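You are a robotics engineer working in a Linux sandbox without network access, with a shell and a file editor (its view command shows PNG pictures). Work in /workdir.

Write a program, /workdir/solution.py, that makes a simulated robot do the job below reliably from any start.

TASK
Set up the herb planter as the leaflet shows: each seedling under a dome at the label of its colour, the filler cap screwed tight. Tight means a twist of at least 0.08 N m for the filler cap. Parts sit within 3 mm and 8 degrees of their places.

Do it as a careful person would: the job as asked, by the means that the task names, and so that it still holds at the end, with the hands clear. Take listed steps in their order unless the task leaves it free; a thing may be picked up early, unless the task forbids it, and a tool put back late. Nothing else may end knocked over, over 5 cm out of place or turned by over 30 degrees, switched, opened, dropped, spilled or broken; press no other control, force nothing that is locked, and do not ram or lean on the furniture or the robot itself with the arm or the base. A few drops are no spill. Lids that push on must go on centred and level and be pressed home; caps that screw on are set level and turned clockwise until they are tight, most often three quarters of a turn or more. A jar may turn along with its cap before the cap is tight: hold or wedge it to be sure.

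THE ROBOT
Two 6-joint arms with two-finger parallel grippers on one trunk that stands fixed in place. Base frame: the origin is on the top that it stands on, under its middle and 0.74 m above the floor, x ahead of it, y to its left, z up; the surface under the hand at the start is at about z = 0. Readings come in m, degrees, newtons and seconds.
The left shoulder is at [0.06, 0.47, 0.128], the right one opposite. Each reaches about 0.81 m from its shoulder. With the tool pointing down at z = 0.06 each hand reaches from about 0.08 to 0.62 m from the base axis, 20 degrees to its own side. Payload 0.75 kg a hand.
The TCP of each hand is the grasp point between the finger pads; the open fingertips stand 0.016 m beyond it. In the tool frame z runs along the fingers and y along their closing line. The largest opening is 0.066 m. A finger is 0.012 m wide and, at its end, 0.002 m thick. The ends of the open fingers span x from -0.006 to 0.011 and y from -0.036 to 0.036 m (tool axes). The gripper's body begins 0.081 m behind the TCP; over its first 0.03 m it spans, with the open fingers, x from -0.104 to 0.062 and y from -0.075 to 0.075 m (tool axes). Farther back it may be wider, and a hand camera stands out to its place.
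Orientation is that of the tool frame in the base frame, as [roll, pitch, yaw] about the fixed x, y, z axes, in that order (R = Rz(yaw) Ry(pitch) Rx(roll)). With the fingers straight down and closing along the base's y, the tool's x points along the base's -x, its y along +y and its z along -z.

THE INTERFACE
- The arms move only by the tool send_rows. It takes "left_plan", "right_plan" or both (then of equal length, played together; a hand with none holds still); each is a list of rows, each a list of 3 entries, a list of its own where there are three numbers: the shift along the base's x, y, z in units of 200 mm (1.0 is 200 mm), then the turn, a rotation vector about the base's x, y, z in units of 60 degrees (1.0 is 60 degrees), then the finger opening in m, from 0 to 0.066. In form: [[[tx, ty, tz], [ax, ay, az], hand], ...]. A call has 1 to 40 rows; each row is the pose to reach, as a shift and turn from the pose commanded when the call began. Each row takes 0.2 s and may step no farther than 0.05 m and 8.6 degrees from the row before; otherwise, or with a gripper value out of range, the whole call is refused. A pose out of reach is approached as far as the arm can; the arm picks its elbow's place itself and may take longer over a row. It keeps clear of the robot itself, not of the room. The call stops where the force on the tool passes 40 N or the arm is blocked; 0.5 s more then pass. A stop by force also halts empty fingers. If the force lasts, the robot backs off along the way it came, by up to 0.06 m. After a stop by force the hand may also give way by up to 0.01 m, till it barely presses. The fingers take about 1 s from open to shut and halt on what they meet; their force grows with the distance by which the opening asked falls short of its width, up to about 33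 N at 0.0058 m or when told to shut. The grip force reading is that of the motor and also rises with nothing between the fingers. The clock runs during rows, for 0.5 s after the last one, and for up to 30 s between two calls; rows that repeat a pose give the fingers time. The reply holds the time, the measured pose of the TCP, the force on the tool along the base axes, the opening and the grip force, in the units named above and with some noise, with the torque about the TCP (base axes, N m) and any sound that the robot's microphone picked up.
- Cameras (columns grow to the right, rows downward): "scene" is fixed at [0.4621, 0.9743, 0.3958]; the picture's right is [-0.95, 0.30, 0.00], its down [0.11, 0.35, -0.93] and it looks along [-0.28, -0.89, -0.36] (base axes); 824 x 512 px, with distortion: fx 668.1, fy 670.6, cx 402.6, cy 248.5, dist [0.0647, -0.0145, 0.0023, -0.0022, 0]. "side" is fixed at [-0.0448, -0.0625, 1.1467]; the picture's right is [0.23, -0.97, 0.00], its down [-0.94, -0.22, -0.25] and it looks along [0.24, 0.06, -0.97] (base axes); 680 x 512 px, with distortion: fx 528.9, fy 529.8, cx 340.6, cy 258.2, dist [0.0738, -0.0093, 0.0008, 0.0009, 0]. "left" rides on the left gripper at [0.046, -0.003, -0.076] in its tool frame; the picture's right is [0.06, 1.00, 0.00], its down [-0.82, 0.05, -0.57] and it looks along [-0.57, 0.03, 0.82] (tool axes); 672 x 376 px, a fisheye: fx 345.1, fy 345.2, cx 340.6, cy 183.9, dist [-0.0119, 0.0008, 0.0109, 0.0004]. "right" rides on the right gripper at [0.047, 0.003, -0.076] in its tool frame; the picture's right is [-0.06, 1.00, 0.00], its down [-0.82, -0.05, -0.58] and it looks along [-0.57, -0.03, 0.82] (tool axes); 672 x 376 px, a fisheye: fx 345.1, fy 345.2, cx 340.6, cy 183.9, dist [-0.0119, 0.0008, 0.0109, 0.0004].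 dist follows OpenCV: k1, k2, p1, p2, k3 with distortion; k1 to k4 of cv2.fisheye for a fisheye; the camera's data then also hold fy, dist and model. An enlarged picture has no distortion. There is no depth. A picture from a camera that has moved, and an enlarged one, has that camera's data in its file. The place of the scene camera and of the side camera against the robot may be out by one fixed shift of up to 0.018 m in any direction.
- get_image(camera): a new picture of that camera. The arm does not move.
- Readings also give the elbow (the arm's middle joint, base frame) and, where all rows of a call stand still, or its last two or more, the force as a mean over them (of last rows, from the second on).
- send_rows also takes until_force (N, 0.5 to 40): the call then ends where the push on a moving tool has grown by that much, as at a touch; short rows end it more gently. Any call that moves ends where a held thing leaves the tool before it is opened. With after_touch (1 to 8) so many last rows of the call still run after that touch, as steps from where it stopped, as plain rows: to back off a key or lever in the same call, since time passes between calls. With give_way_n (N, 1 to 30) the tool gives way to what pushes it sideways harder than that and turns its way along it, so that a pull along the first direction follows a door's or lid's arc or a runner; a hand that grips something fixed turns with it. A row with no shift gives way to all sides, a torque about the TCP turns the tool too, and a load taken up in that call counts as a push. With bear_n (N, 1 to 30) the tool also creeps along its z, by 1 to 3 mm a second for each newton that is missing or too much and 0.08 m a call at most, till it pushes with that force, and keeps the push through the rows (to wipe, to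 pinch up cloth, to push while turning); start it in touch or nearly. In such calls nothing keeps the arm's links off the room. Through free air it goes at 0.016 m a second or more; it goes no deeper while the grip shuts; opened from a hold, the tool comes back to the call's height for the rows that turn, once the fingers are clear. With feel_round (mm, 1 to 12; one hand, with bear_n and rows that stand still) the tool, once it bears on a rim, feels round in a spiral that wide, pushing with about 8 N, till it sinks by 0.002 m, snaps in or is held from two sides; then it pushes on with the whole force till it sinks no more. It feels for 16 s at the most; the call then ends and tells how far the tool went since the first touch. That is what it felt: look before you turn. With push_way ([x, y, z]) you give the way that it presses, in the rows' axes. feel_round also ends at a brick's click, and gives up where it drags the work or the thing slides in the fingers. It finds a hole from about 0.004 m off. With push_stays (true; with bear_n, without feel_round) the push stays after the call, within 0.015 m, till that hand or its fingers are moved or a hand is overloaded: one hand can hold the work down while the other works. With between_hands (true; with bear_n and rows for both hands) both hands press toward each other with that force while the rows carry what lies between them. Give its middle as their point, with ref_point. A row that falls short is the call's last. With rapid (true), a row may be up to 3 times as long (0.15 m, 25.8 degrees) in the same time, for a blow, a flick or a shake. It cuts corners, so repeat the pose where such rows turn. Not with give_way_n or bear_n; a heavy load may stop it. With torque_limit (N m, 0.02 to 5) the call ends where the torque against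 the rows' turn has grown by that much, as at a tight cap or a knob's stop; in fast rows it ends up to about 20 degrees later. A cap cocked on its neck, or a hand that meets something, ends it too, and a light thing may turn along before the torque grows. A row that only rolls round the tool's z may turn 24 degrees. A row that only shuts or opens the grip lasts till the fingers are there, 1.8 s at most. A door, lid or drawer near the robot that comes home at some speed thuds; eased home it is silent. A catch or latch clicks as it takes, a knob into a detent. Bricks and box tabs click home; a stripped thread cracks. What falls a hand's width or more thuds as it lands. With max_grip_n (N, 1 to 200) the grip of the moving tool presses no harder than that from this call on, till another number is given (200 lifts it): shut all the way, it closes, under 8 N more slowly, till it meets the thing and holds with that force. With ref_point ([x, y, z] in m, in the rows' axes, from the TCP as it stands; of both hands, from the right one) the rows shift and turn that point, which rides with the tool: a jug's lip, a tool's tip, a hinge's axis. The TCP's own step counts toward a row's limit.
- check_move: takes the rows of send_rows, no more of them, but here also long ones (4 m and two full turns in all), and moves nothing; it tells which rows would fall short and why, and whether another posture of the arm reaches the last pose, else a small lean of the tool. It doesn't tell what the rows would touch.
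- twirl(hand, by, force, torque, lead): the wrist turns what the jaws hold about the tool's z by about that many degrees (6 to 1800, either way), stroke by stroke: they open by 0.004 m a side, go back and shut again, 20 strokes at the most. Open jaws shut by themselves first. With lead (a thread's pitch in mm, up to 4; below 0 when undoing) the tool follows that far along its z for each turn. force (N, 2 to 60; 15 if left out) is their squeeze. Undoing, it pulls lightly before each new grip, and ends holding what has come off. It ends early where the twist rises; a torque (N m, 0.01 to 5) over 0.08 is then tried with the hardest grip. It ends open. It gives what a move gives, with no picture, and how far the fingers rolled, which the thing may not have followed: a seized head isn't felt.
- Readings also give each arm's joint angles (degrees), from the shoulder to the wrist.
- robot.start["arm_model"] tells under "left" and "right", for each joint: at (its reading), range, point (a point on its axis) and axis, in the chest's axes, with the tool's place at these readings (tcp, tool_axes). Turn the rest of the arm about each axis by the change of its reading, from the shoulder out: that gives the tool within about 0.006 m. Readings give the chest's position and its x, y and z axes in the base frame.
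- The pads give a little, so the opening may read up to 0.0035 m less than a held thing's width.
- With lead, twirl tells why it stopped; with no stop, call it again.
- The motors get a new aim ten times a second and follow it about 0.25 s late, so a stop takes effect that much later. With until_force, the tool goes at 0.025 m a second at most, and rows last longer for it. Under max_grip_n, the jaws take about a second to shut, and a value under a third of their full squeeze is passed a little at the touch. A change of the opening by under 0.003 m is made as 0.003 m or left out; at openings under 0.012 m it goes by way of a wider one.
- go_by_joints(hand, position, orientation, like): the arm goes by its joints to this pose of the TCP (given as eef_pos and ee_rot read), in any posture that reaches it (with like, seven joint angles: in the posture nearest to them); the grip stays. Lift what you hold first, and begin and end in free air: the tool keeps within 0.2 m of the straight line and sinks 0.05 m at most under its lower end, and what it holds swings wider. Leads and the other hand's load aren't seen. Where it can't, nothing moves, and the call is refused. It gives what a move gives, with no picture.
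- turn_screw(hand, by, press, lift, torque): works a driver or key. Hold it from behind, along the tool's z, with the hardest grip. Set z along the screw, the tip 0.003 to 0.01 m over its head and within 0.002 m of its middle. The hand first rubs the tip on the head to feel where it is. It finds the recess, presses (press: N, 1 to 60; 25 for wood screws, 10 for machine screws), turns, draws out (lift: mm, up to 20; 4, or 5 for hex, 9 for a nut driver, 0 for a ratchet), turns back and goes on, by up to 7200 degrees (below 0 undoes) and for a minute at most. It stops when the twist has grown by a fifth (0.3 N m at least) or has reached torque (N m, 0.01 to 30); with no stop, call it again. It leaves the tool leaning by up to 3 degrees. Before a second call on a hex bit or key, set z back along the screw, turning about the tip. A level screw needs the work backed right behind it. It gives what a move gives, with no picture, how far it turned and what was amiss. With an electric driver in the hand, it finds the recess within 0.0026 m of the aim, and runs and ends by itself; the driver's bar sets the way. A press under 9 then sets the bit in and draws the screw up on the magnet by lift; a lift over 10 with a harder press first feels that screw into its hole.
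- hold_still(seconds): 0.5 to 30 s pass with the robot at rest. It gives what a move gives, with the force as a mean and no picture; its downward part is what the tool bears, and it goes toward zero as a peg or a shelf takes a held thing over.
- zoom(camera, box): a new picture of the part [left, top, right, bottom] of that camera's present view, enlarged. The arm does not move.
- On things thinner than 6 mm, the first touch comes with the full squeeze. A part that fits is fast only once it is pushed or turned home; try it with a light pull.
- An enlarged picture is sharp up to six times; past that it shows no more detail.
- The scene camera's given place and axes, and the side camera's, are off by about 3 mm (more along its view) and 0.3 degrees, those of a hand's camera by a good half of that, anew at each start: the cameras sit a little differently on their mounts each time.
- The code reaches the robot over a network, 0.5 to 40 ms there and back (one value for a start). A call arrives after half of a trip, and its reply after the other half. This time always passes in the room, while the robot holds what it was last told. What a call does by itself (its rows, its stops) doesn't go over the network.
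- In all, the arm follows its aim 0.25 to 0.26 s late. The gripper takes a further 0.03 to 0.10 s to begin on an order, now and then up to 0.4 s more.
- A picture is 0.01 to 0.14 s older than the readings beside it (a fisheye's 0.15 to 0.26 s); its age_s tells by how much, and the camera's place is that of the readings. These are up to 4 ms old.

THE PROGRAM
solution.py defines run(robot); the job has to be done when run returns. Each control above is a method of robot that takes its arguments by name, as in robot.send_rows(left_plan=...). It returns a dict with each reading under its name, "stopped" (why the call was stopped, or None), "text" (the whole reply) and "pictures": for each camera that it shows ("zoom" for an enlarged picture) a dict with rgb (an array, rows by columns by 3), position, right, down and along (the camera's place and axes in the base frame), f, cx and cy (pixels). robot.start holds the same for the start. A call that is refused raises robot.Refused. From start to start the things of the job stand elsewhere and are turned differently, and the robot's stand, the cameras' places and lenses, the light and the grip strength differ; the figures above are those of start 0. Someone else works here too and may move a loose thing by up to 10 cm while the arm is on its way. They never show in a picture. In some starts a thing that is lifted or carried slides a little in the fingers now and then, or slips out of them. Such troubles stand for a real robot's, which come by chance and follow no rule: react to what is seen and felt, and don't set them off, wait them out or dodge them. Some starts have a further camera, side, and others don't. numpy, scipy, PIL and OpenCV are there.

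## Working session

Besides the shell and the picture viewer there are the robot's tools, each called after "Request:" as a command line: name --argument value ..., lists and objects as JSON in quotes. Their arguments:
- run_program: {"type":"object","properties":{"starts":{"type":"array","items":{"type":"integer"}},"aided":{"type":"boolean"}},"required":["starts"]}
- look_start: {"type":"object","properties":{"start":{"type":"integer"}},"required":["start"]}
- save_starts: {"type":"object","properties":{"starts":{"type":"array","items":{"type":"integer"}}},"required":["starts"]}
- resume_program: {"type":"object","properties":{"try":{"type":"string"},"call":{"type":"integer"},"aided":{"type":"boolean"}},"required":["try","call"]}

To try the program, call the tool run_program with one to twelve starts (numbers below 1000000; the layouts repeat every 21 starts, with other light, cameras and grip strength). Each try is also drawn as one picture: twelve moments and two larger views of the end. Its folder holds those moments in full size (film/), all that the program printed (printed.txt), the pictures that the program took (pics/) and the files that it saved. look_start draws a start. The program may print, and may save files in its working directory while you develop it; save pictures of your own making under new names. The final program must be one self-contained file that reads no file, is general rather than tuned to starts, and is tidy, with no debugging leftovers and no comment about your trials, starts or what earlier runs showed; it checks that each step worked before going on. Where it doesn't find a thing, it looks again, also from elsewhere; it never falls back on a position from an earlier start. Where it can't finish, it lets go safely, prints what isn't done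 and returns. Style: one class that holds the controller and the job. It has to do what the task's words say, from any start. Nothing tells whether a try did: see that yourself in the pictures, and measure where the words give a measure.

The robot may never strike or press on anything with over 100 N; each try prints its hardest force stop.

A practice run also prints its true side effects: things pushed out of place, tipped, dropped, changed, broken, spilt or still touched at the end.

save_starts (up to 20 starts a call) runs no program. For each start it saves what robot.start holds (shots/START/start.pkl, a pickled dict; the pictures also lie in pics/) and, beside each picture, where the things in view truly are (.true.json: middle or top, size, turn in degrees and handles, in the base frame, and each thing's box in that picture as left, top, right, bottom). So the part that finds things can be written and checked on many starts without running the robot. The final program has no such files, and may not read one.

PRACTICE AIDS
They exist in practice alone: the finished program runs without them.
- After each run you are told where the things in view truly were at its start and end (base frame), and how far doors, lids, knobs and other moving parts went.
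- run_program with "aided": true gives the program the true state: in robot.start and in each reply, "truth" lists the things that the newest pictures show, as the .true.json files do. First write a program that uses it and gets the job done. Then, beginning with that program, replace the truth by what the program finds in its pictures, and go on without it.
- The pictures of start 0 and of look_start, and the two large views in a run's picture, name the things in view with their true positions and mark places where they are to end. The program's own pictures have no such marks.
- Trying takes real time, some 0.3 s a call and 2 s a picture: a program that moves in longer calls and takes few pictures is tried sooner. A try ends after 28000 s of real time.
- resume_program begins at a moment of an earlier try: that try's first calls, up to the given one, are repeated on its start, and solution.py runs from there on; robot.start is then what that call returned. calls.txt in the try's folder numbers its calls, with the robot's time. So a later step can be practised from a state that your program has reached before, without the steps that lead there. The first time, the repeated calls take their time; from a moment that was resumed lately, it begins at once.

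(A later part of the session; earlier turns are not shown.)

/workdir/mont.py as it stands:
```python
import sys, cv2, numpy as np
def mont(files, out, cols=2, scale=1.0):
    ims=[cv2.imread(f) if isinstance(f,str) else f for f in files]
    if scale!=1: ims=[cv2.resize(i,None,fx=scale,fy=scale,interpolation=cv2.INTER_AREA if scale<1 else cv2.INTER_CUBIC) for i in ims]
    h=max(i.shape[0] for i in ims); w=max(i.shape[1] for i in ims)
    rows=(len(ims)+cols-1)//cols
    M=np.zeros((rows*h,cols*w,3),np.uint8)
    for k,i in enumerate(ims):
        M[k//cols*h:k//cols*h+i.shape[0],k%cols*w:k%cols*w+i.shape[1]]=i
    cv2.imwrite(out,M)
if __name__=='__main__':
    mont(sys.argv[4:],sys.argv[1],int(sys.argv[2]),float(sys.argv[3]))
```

View /workdir/tmp/a.png

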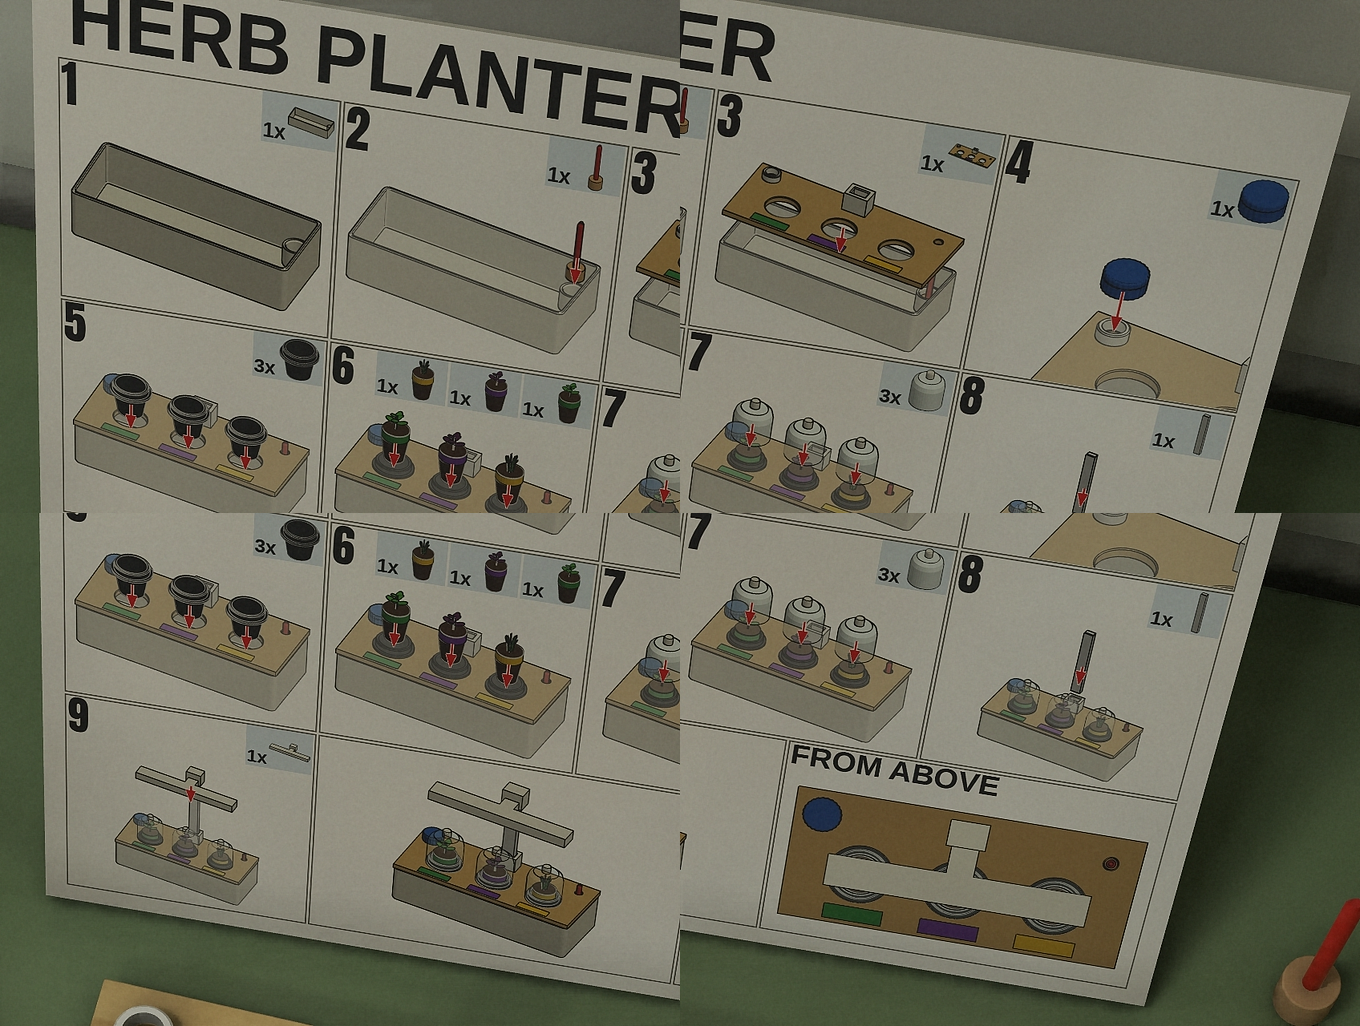

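View /workdir/tmp/b.png

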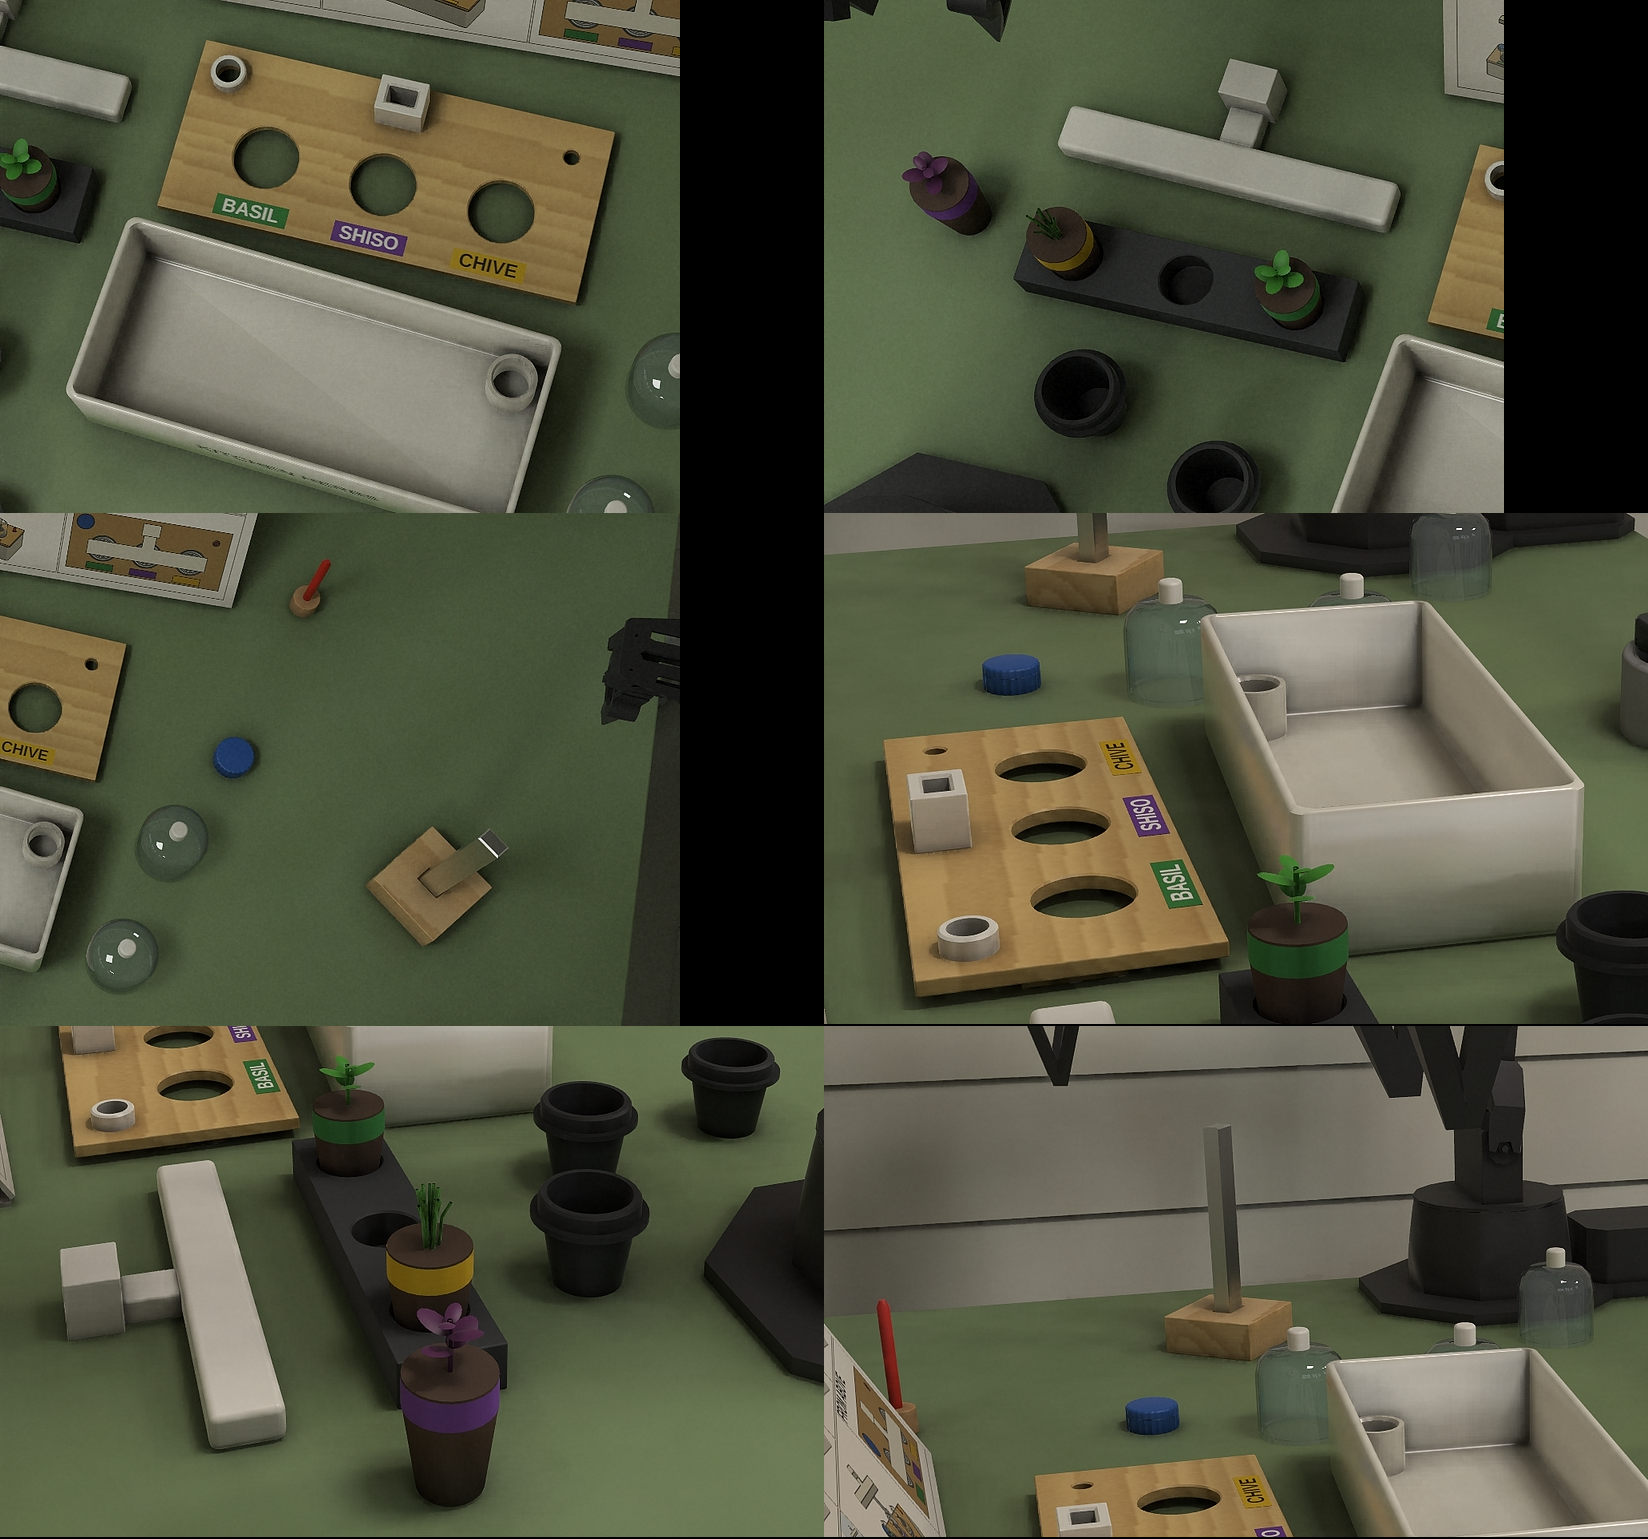

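```bash
cd /workdir; ls shots/*/pics/*side.png | wc -l; ls shots/1 shots/1/pics; python3 mont.py tmp/a.png 3 0.8 $(for i in 1 2 3 4 5 6 7 8 9; do echo shots/$i/pics/000_scene.png; done); python3 mont.py tmp/b.png 3 0.9 $(for i in 1 2 3 4 5 6 7 8 9; do echo shots/$i/pics/000_side.png; done)
python3 - <<'E'
import pickle,json,numpy as np
for i in range(20):
    s=pickle.load(open(f'shots/{i}/start.pkl','rb'))
    print(i, s['left_eef_pos'], s['right_eef_pos'], s['chest position'])
    for c in ('scene','side'):
        p=s['pictures'][c]; print('   ',c,p['position'],p['along'],p['f'],p['rgb'].shape)
E
```

```text
20
shots/1:
pics
start.pkl

shots/1/pics:
000_left.json
000_left.png
000_left.true.json
000_right.json
000_right.png
000_right.true.json
000_scene.json
000_scene.png
000_scene.true.json
000_side.json
000_side.png
000_side.true.json
0 [0.3348, 0.4328, 0.313] [0.3956, -0.4695, 0.2042] [-0.0, -0.0001, 0.1279]
    scene [0.4621 0.9743 0.3958] [-0.2804 -0.8887 -0.3628] 668.1 (512, 824, 3)
    side [-0.0448 -0.0625  1.1467] [ 0.2421  0.0563 -0.9686] 528.9 (512, 680, 3)
1 [0.3321, 0.4133, 0.2751] [0.396, -0.47, 0.2044] [0.0002, -0.0, 0.128]
    scene [-0.1601  0.9901  0.5369] [ 0.4881 -0.7459 -0.4532] 689.6 (512, 824, 3)
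    side [-0.1168  0.089   1.1954] [ 0.3119 -0.0061 -0.9501] 533.2 (512, 680, 3)
2 [0.3368, 0.4709, 0.2547] [0.3964, -0.4694, 0.25] [-0.0001, -0.0001, 0.128]
    scene [-1.0993  1.1927  0.7375] [ 0.751  -0.5731 -0.3278] 689.6 (512, 824, 3)
    side [-0.146   0.0538  1.572 ] [ 0.2214 -0.0234 -0.9749] 679.0 (512, 680, 3)
3 [0.3179, 0.1574, 0.2253] [0.3466, -0.0729, 0.2238] [0.0, -0.0, 0.128]
    scene [0.5588 0.9121 0.4598] [-0.3268 -0.8479 -0.4175] 648.2 (512, 824, 3)
    side [-0.0039 -0.2866  1.1528] [ 0.1886  0.2537 -0.9487] 499.0 (512, 680, 3)
4 [0.3445, 0.2382, 0.2535] [0.3963, -0.4696, 0.2493] [0.0001, -0.0001, 0.128]
    scene [-0.4022  0.6913  0.5736] [ 0.6821 -0.5837 -0.4405] 689.6 (512, 824, 3)
    side [-0.0774 -0.1881  1.1874] [ 0.2951  0.173  -0.9397] 532.1 (512, 680, 3)
5 [0.2591, 0.3895, 0.3401] [0.396, -0.4699, 0.2048] [-0.0001, -0.0001, 0.1279]
    scene [0.5124 0.9596 0.4001] [-0.4126 -0.849  -0.3302] 651.3 (512, 824, 3)
    side [-0.2228  0.0588  1.0977] [ 0.3887  0.0222 -0.9211] 492.7 (512, 680, 3)
6 [0.3123, 0.375, 0.2482] [0.3959, -0.4695, 0.2443] [-0.0001, 0.0, 0.128]
    scene [-0.2348  1.2782  0.5883] [ 0.3966 -0.832  -0.3879] 689.6 (512, 824, 3)
    side [ 0.0355 -0.0078  1.1875] [ 0.2235  0.0393 -0.9739] 481.2 (512, 680, 3)
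7 [0.3375, 0.1076, 0.2255] [0.3665, -0.2023, 0.2267] [0.0002, -0.0001, 0.1281]
    scene [0.2294 0.8844 0.4424] [ 0.0718 -0.9167 -0.393 ] 582.0 (512, 824, 3)
    side [ 0.0567 -0.3764  1.1553] [ 0.0966  0.2703 -0.9579] 386.5 (512, 680, 3)
8 [0.2792, 0.2182, 0.3167] [0.3921, -0.6185, 0.2052] [0.0, 0.0, 0.1279]
    scene [0.1951 1.275  0.6022] [ 0.0838 -0.9163 -0.3917] 689.6 (512, 824, 3)
    side [-0.0299 -0.2937  1.1458] [ 0.212   0.2795 -0.9364] 527.3 (512, 680, 3)
9 [0.3008, 0.188, 0.2964] [0.3506, -0.0513, 0.2235] [-0.0001, -0.0002, 0.1279]
    scene [0.4156 0.8933 0.4622] [-0.287  -0.8523 -0.4372] 613.4 (512, 824, 3)
    side [ 0.0562 -0.1499  1.1759] [ 0.1147  0.1241 -0.9856] 511.9 (512, 680, 3)
10 [0.3472, 0.0699, 0.2241] [0.3627, -0.2083, 0.2256] [-0.0002, 0.0, 0.1281]
    scene [-0.3076  0.7474  0.4056] [ 0.6063 -0.7413 -0.2879] 689.6 (512, 824, 3)
    side [-0.0422  0.1231  1.1038] [ 0.2311 -0.0697 -0.9704] 433.5 (512, 680, 3)
11 [0.375, 0.3372, 0.2807] [0.2895, -0.0115, 0.2235] [-0.0, 0.0, 0.1281]
    scene [0.579  1.225  0.7234] [-0.2846 -0.7998 -0.5285] 689.6 (512, 824, 3)
    side [-0.0519  0.1262  1.1388] [ 0.2775 -0.016  -0.9606] 608.8 (512, 680, 3)
12 [0.3328, 0.1227, 0.2666] [0.2901, -0.2039, 0.2911] [-0.0002, -0.0, 0.128]
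    scene [0.6184 0.9088 0.4654] [-0.3741 -0.8306 -0.4124] 586.9 (512, 824, 3)
    side [-0.1014 -0.2247  1.19  ] [ 0.3811  0.1384 -0.9141] 679.0 (512, 680, 3)
13 [0.3049, 0.1802, 0.2758] [0.2833, -0.0637, 0.2769] [-0.0, 0.0001, 0.1281]
    scene [0.6138 1.1626 0.6351] [-0.3026 -0.8493 -0.4324] 689.6 (512, 824, 3)
    side [-0.1106  0.1079  1.492 ] [ 0.2029 -0.0768 -0.9762] 648.0 (512, 680, 3)
14 [0.3273, 0.1352, 0.2249] [0.3172, -0.157, 0.225] [-0.0001, -0.0, 0.1279]
    scene [0.628  0.8747 0.5386] [-0.4143 -0.7288 -0.5452] 590.6 (512, 824, 3)
    side [ 0.0512 -0.0402  1.2134] [ 0.2025  0.0621 -0.9773] 557.3 (512, 680, 3)
15 [0.3068, 0.3729, 0.2583] [0.3961, -0.4693, 0.2047] [0.0001, 0.0, 0.1279]
    scene [-0.0436  1.0225  0.4135] [ 0.2716 -0.9097 -0.314 ] 683.6 (512, 824, 3)
    side [-0.1255  0.1693  1.5196] [ 0.2234 -0.0269 -0.9744] 655.0 (512, 680, 3)
16 [0.3332, 0.1212, 0.2246] [0.3187, -0.1546, 0.2694] [-0.0001, 0.0, 0.1282]
    scene [-0.467   0.6434  0.5222] [ 0.7374 -0.5622 -0.3744] 689.6 (512, 824, 3)
    side [ 0.1515 -0.1302  1.1822] [ 0.0537  0.1235 -0.9909] 525.1 (512, 680, 3)
17 [0.2859, 0.2101, 0.2817] [0.2901, 0.001, 0.2238] [0.0002, -0.0002, 0.1281]
    scene [0.0297 0.9446 0.515 ] [ 0.2476 -0.8526 -0.4603] 689.6 (512, 824, 3)
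    side [0.0532 0.1531 1.1885] [ 0.1604 -0.0332 -0.9865] 493.0 (512, 680, 3)
18 [0.3207, 0.1509, 0.2524] [0.3369, -0.11, 0.2261] [-0.0001, 0.0, 0.128]
    scene [-0.2558  0.8058  0.4721] [ 0.5152 -0.7807 -0.3536] 689.6 (512, 824, 3)
    side [-0.1098  0.1293  1.5261] [ 0.2078 -0.097  -0.9734] 664.9 (512, 680, 3)
19 [0.35, 0.2302, 0.2556] [0.2797, -0.0771, 0.2745] [-0.0, 0.0, 0.1279]
    scene [0.478  0.915  0.4941] [-0.2052 -0.8759 -0.4367] 595.8 (512, 824, 3)
    side [-0.0958 -0.1415  1.1252] [ 0.3205  0.1134 -0.9404] 562.6 (512, 680, 3)
```

View /workdir/tmp/a.png

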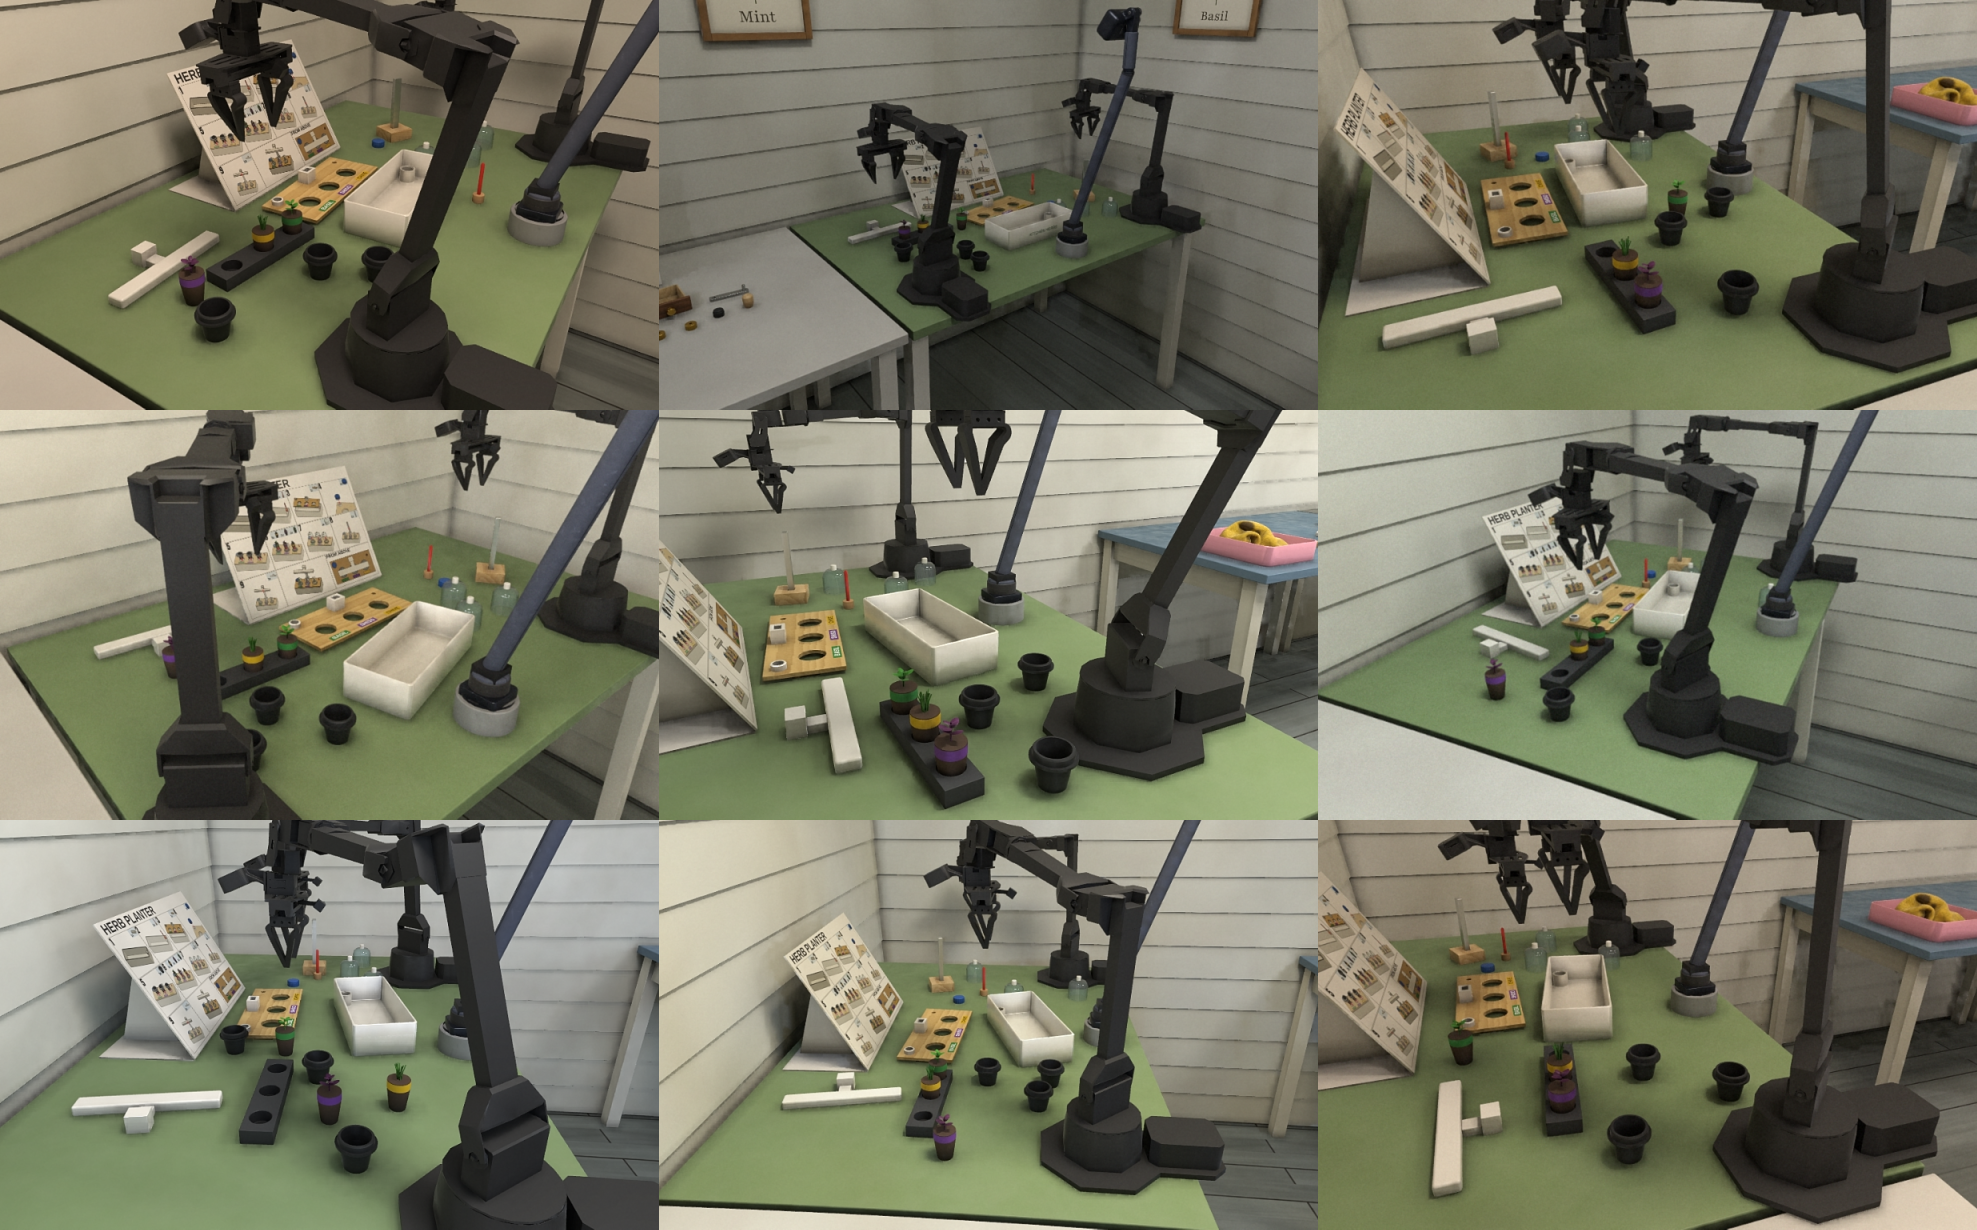

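View /workdir/tmp/b.png

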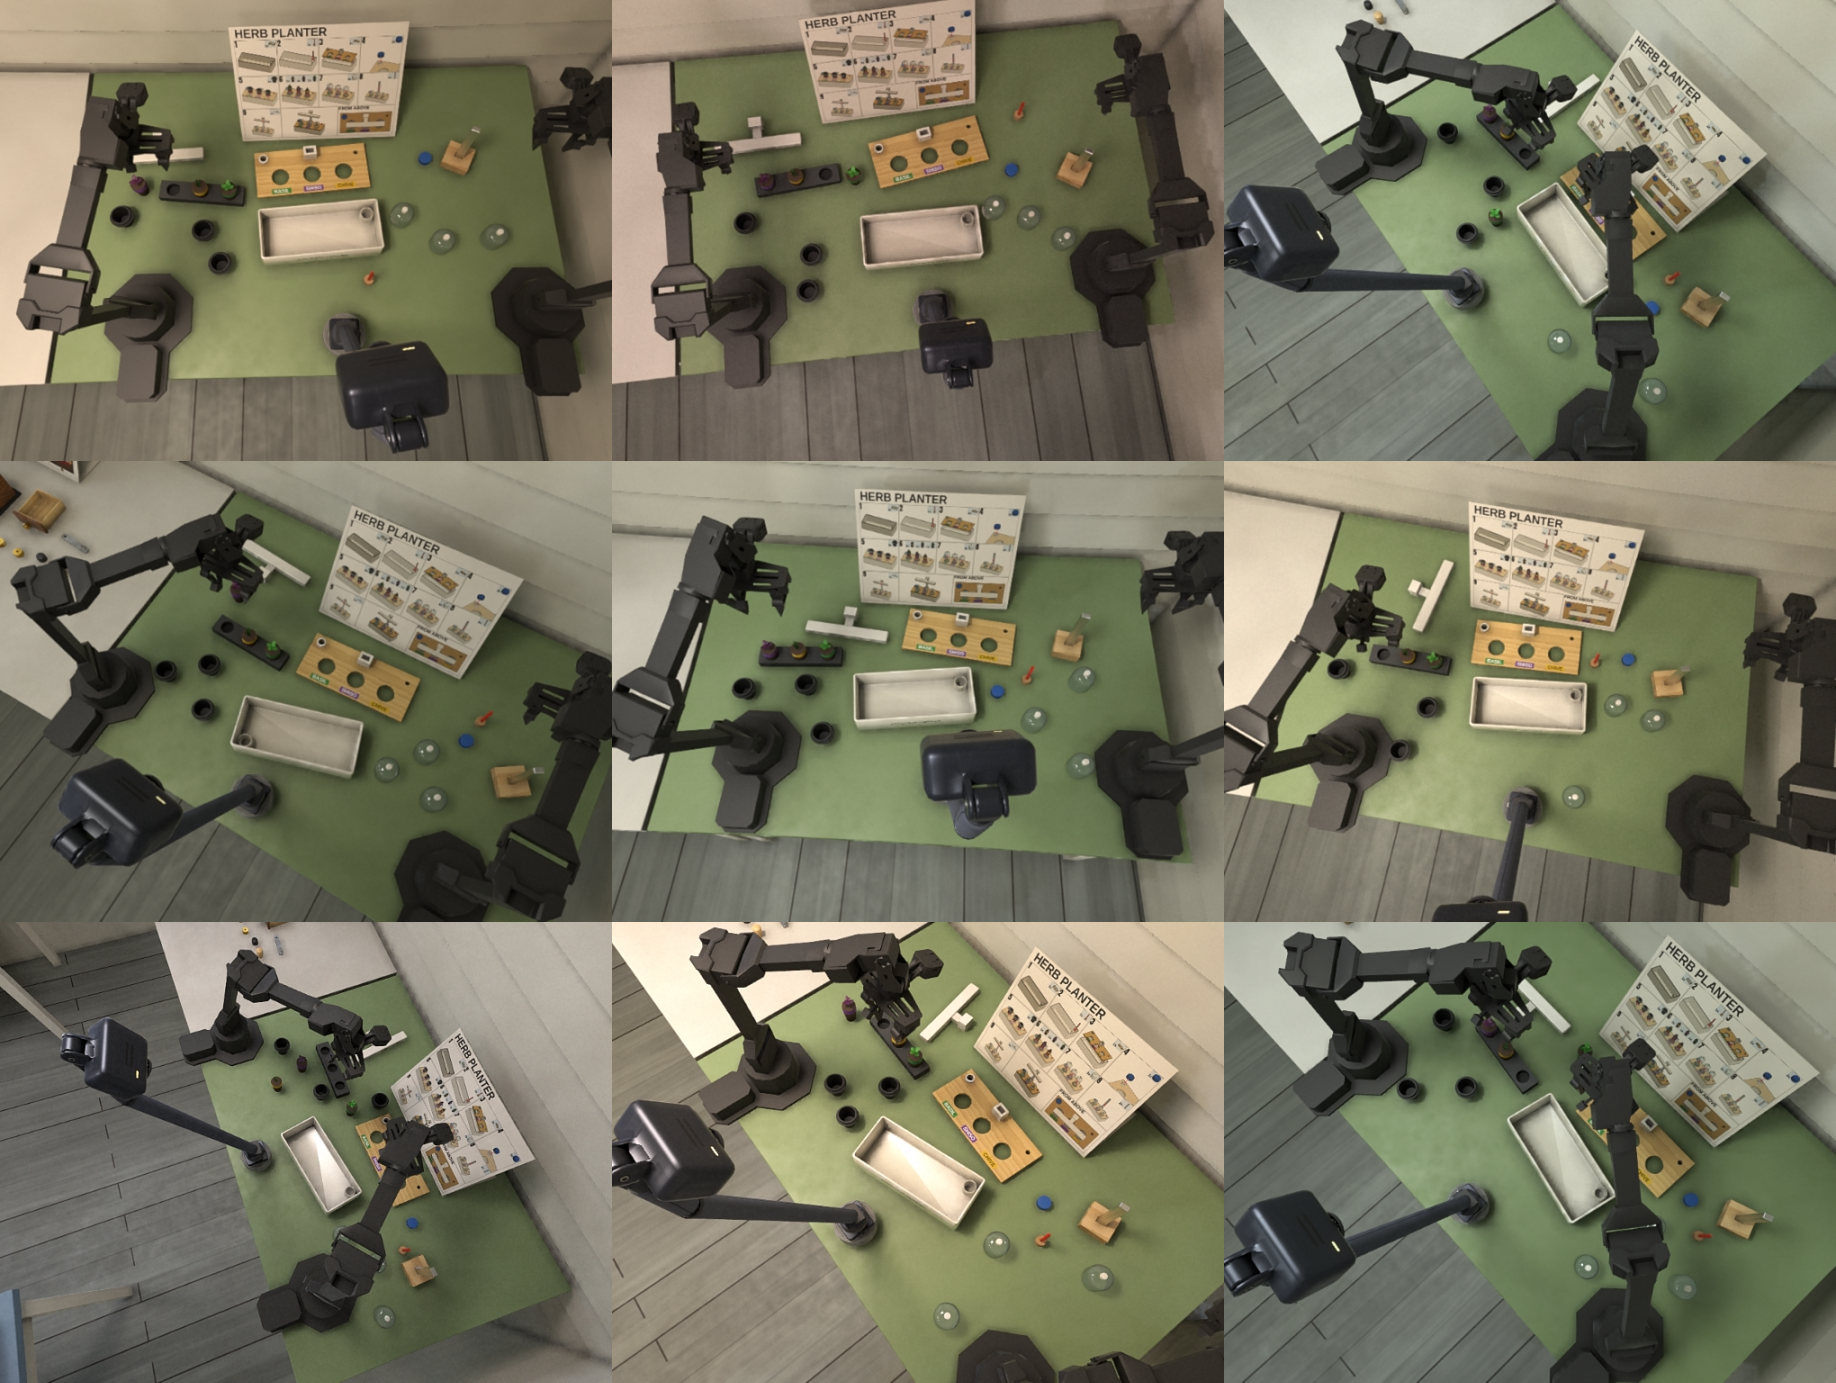

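```bash
cd /workdir; python3 mont.py tmp/b.png 4 0.72 $(for i in 10 11 12 13 14 15 16 17 18 19; do echo shots/$i/pics/000_side.png; done)
python3 - <<'E'
import pickle,json,numpy as np,glob
for i in range(20):
    T={}
    for f in glob.glob(f'shots/{i}/pics/*.true.json'):
        for t in json.load(open(f))['things']:
            T[(t['name'],tuple(t['centre']))]=t
    print(i,' | '.join(f"{k[0].replace('planter ','').replace('seedling','').replace('planting ','').replace('lamp ','').replace('level ','').replace('filler ','').strip()} {int(k[1][0]*1000)},{int(k[1][1]*1000)}"+(f" y{t['yaw']:.0f}" if k[0] in('planter tank','planter deck','lamp hood','lamp post') else '')+(f" z{t['foot_top_z'][0]}" if t['foot_top_z'][0] and 'post' not in k[0] else '')+(f" TILT{t['tilt']}" if t['tilt'] else '') for k,t in sorted(T.items()) if 'holder' not in k[0]))
    print('    ',set((t['name'],tuple(t['size'])) for t in T.values())-S0 if i else '')
    if i==0: S0=set((t['name'],tuple(t['size'])) for t in T.values())
E
```

```text
0 basil 310,299 z0.004 | chive 310,450 z0.004 | cap 367,-197 | hood 423,374 y-91 | post 289,-376 y-126 | float 525,-233 | deck 384,65 y-91 | tank 218,74 y-94 | cup 71,277 | cup 178,311 | cup 217,411 | dome 51,-320 | dome 171,-136 | dome 275,-158 | shiso 328,536
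     
1 basil 368,281 z0.004 | chive 375,356 z0.004 | cap 468,-240 | hood 513,475 y-86 | post 464,-325 y-116 | float 135,-69 | deck 438,67 y-85 | tank 254,50 y-86 | cup 178,299 | cup 264,344 | cup 306,550 | dome 227,-258 | dome 238,-388 | dome 300,-162 | shiso 388,513
     set()
2 basil 366,168 | chive 378,317 z0.004 | cap 350,-250 | hood 518,417 y-88 | post 330,-413 y-123 | float 503,-290 | deck 424,-35 y-80 | tank 185,10 y-90 | cup 79,306 | cup 170,292 | cup 270,453 | dome 147,-355 | dome 211,-274 | dome 248,-188 | shiso 372,392 z0.004
     set()
3 basil 174,103 | chive 346,288 z0.004 | cap 352,-320 | hood 561,314 y2 | post 449,-389 y-74 | float 435,-293 | deck 450,-50 y-92 | tank 284,-68 y-93 | cup 89,112 | cup 214,391 | cup 223,180 | dome 114,-246 | dome 220,-463 | dome 248,-347 | shiso 339,363 z0.004
     {('seedling holder', (0.22, 0.05, 0.024))}
4 basil 338,149 z0.004 | chive 342,224 z0.004 | cap 384,-385 | hood 567,302 y85 | post 341,-514 y-55 | float 447,-395 | deck 401,-71 y-87 | tank 175,-21 y106 | cup 117,220 | cup 155,361 | cup 227,275 | dome 208,-373 | dome 215,-247 | dome 303,-311 | shiso 445,328
     {('seedling holder', (0.22, 0.05, 0.024))}
5 basil 325,326 z0.004 | chive 321,401 z0.004 | cap 250,-130 | hood 434,285 y-96 | post 394,-319 y-103 | float 288,-206 | deck 410,-26 y-97 | tank 207,88 y-83 | cup 101,309 | cup 210,525 | cup 230,369 | dome 59,-323 | dome 169,-218 | dome 289,-347 | shiso 317,476 z0.004
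     set()
6 basil 337,303 z0.004 | chive 337,378 z0.004 | cap 445,-220 | hood 544,384 y-11 | post 392,-332 y-76 | float 418,-129 | deck 432,66 y-87 | tank 260,30 y-83 | cup 86,339 | cup 209,294 | cup 271,554 | dome 49,-125 | dome 281,-303 | dome 305,-201 | shiso 418,549
     {('seedling holder', (0.22, 0.05, 0.024))}
7 basil 361,46 | chive 149,225 | cap 401,-378 | hood 550,276 y8 | post 352,-510 y-87 | float 337,-444 | deck 426,-158 y-88 | tank 189,-105 y-80 | cup 216,367 | cup 286,144 | cup 465,41 | dome 175,-339 | dome 206,-591 | dome 242,-450 | shiso 258,268
     {('seedling holder', (0.22, 0.05, 0.024))}
8 basil 376,266 z0.004 | chive 378,341 z0.004 | cap 395,-230 | hood 562,316 y-168 | post 464,-343 y-73 | float 326,-294 | deck 417,16 y-93 | tank 193,10 y-71 | cup 139,237 | cup 166,333 | cup 273,241 | dome 43,-292 | dome 233,-239 | dome 366,-430 | shiso 326,501
     {('seedling holder', (0.22, 0.05, 0.024))}
9 basil 475,84 | chive 330,225 z0.004 | cap 413,-367 | hood 469,283 y90 | post 459,-473 y-70 | float 362,-439 | deck 422,-158 y-91 | tank 241,-72 y-101 | cup 81,320 | cup 192,223 | cup 271,401 | dome 108,-305 | dome 245,-491 | dome 292,-345 | shiso 340,300 z0.004
     {('seedling holder', (0.22, 0.05, 0.024))}
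10 basil 360,149 z0.004 | chive 270,260 | cap 373,-395 | hood 471,218 y91 | post 480,-474 y-101 | float 357,-327 | deck 446,-114 y-94 | tank 271,-90 y-91 | cup 75,228 | cup 145,73 | cup 274,156 | dome 132,-269 | dome 249,-408 | dome 279,-304 | shiso 409,377
     {('seedling holder', (0.22, 0.05, 0.024))}
11 basil 294,235 | chive 378,315 z0.004 | cap 285,-298 | hood 488,372 y-93 | post 486,-341 y-90 | float 75,-279 | deck 445,-17 y-95 | tank 286,14 y-90 | cup 166,128 | cup 199,278 | cup 213,484 | dome 108,-202 | dome 260,-214 | dome 279,-422 | shiso 372,502
     {('seedling holder', (0.22, 0.05, 0.024))}
12 basil 376,176 z0.004 | chive 376,251 z0.004 | cap 449,-391 | hood 633,259 y-96 | post 380,-491 y-106 | float 328,-253 | deck 402,-55 y90 | tank 232,-67 y93 | cup 54,187 | cup 75,87 | cup 153,219 | dome 219,-286 | dome 236,-434 | dome 317,-331 | shiso 169,361
     {('seedling holder', (0.22, 0.05, 0.024))}
13 basil 161,79 | chive 381,218 z0.004 | cap 453,-359 | hood 569,250 y-2 | post 415,-447 y-63 | float 296,-460 | deck 442,-90 y-91 | tank 277,-91 y-93 | cup 100,270 | cup 262,186 | cup 391,414 | dome 169,-337 | dome 195,-578 | dome 267,-344 | shiso 125,168
     {('seedling holder', (0.22, 0.05, 0.024))}
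14 basil 317,117 | chive 246,216 | cap 351,-286 | hood 544,302 y36 | post 456,-442 y-103 | float 78,-311 | deck 429,-93 y-87 | tank 270,-86 y-90 | cup 138,197 | cup 145,79 | cup 194,371 | dome 55,-157 | dome 273,-301 | dome 283,-475 | shiso 342,334 z0.004
     {('seedling holder', (0.22, 0.05, 0.024))}
15 basil 357,272 z0.004 | chive 262,321 | cap 326,-158 | hood 463,323 y-101 | post 498,-253 y-89 | float 207,-400 | deck 449,-16 y-96 | tank 265,44 y94 | cup 81,301 | cup 267,405 | cup 375,537 | dome 151,-198 | dome 257,-310 | dome 453,-366 | shiso 358,422 z0.004
     {('seedling holder', (0.22, 0.05, 0.024))}
16 basil 363,161 z0.004 | chive 365,236 z0.004 | cap 435,-343 | hood 515,259 y-90 | post 416,-468 y-102 | float 380,-319 | deck 404,-66 y-91 | tank 226,-92 y-99 | cup 77,139 | cup 208,388 | cup 271,159 | dome 217,-438 | dome 219,-303 | dome 299,-395 | shiso 184,286
     {('seedling holder', (0.22, 0.05, 0.024))}
17 basil 360,249 z0.004 | chive 279,319 | cap 367,-266 | hood 459,379 y89 | post 376,-420 y-91 | float 439,-321 | deck 414,-58 y95 | tank 220,12 y-104 | cup 153,230 | cup 209,405 | cup 246,225 | dome 215,-310 | dome 281,-480 | dome 283,-231 | shiso 302,476
     {('seedling holder', (0.22, 0.05, 0.024))}
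18 basil 361,170 z0.004 | chive 361,245 z0.004 | cap 180,-253 | hood 459,265 y-90 | post 385,-469 y-67 | float 366,-370 | deck 429,-61 y-93 | tank 230,-57 y87 | cup 70,181 | cup 205,150 | cup 346,423 | dome 67,-264 | dome 199,-601 | dome 237,-428 | shiso 270,307
     {('seedling holder', (0.22, 0.05, 0.024))}
19 basil 264,141 | chive 360,224 z0.004 | cap 480,-279 | hood 523,287 y-132 | post 481,-451 y-123 | float 275,-259 | deck 423,-78 y-85 | tank 231,-72 y-86 | cup 169,157 | cup 230,254 | cup 308,383 | dome 79,-265 | dome 251,-330 | dome 282,-438 | shiso 360,299 z0.004
     {('seedling holder', (0.22, 0.05, 0.024))}
```

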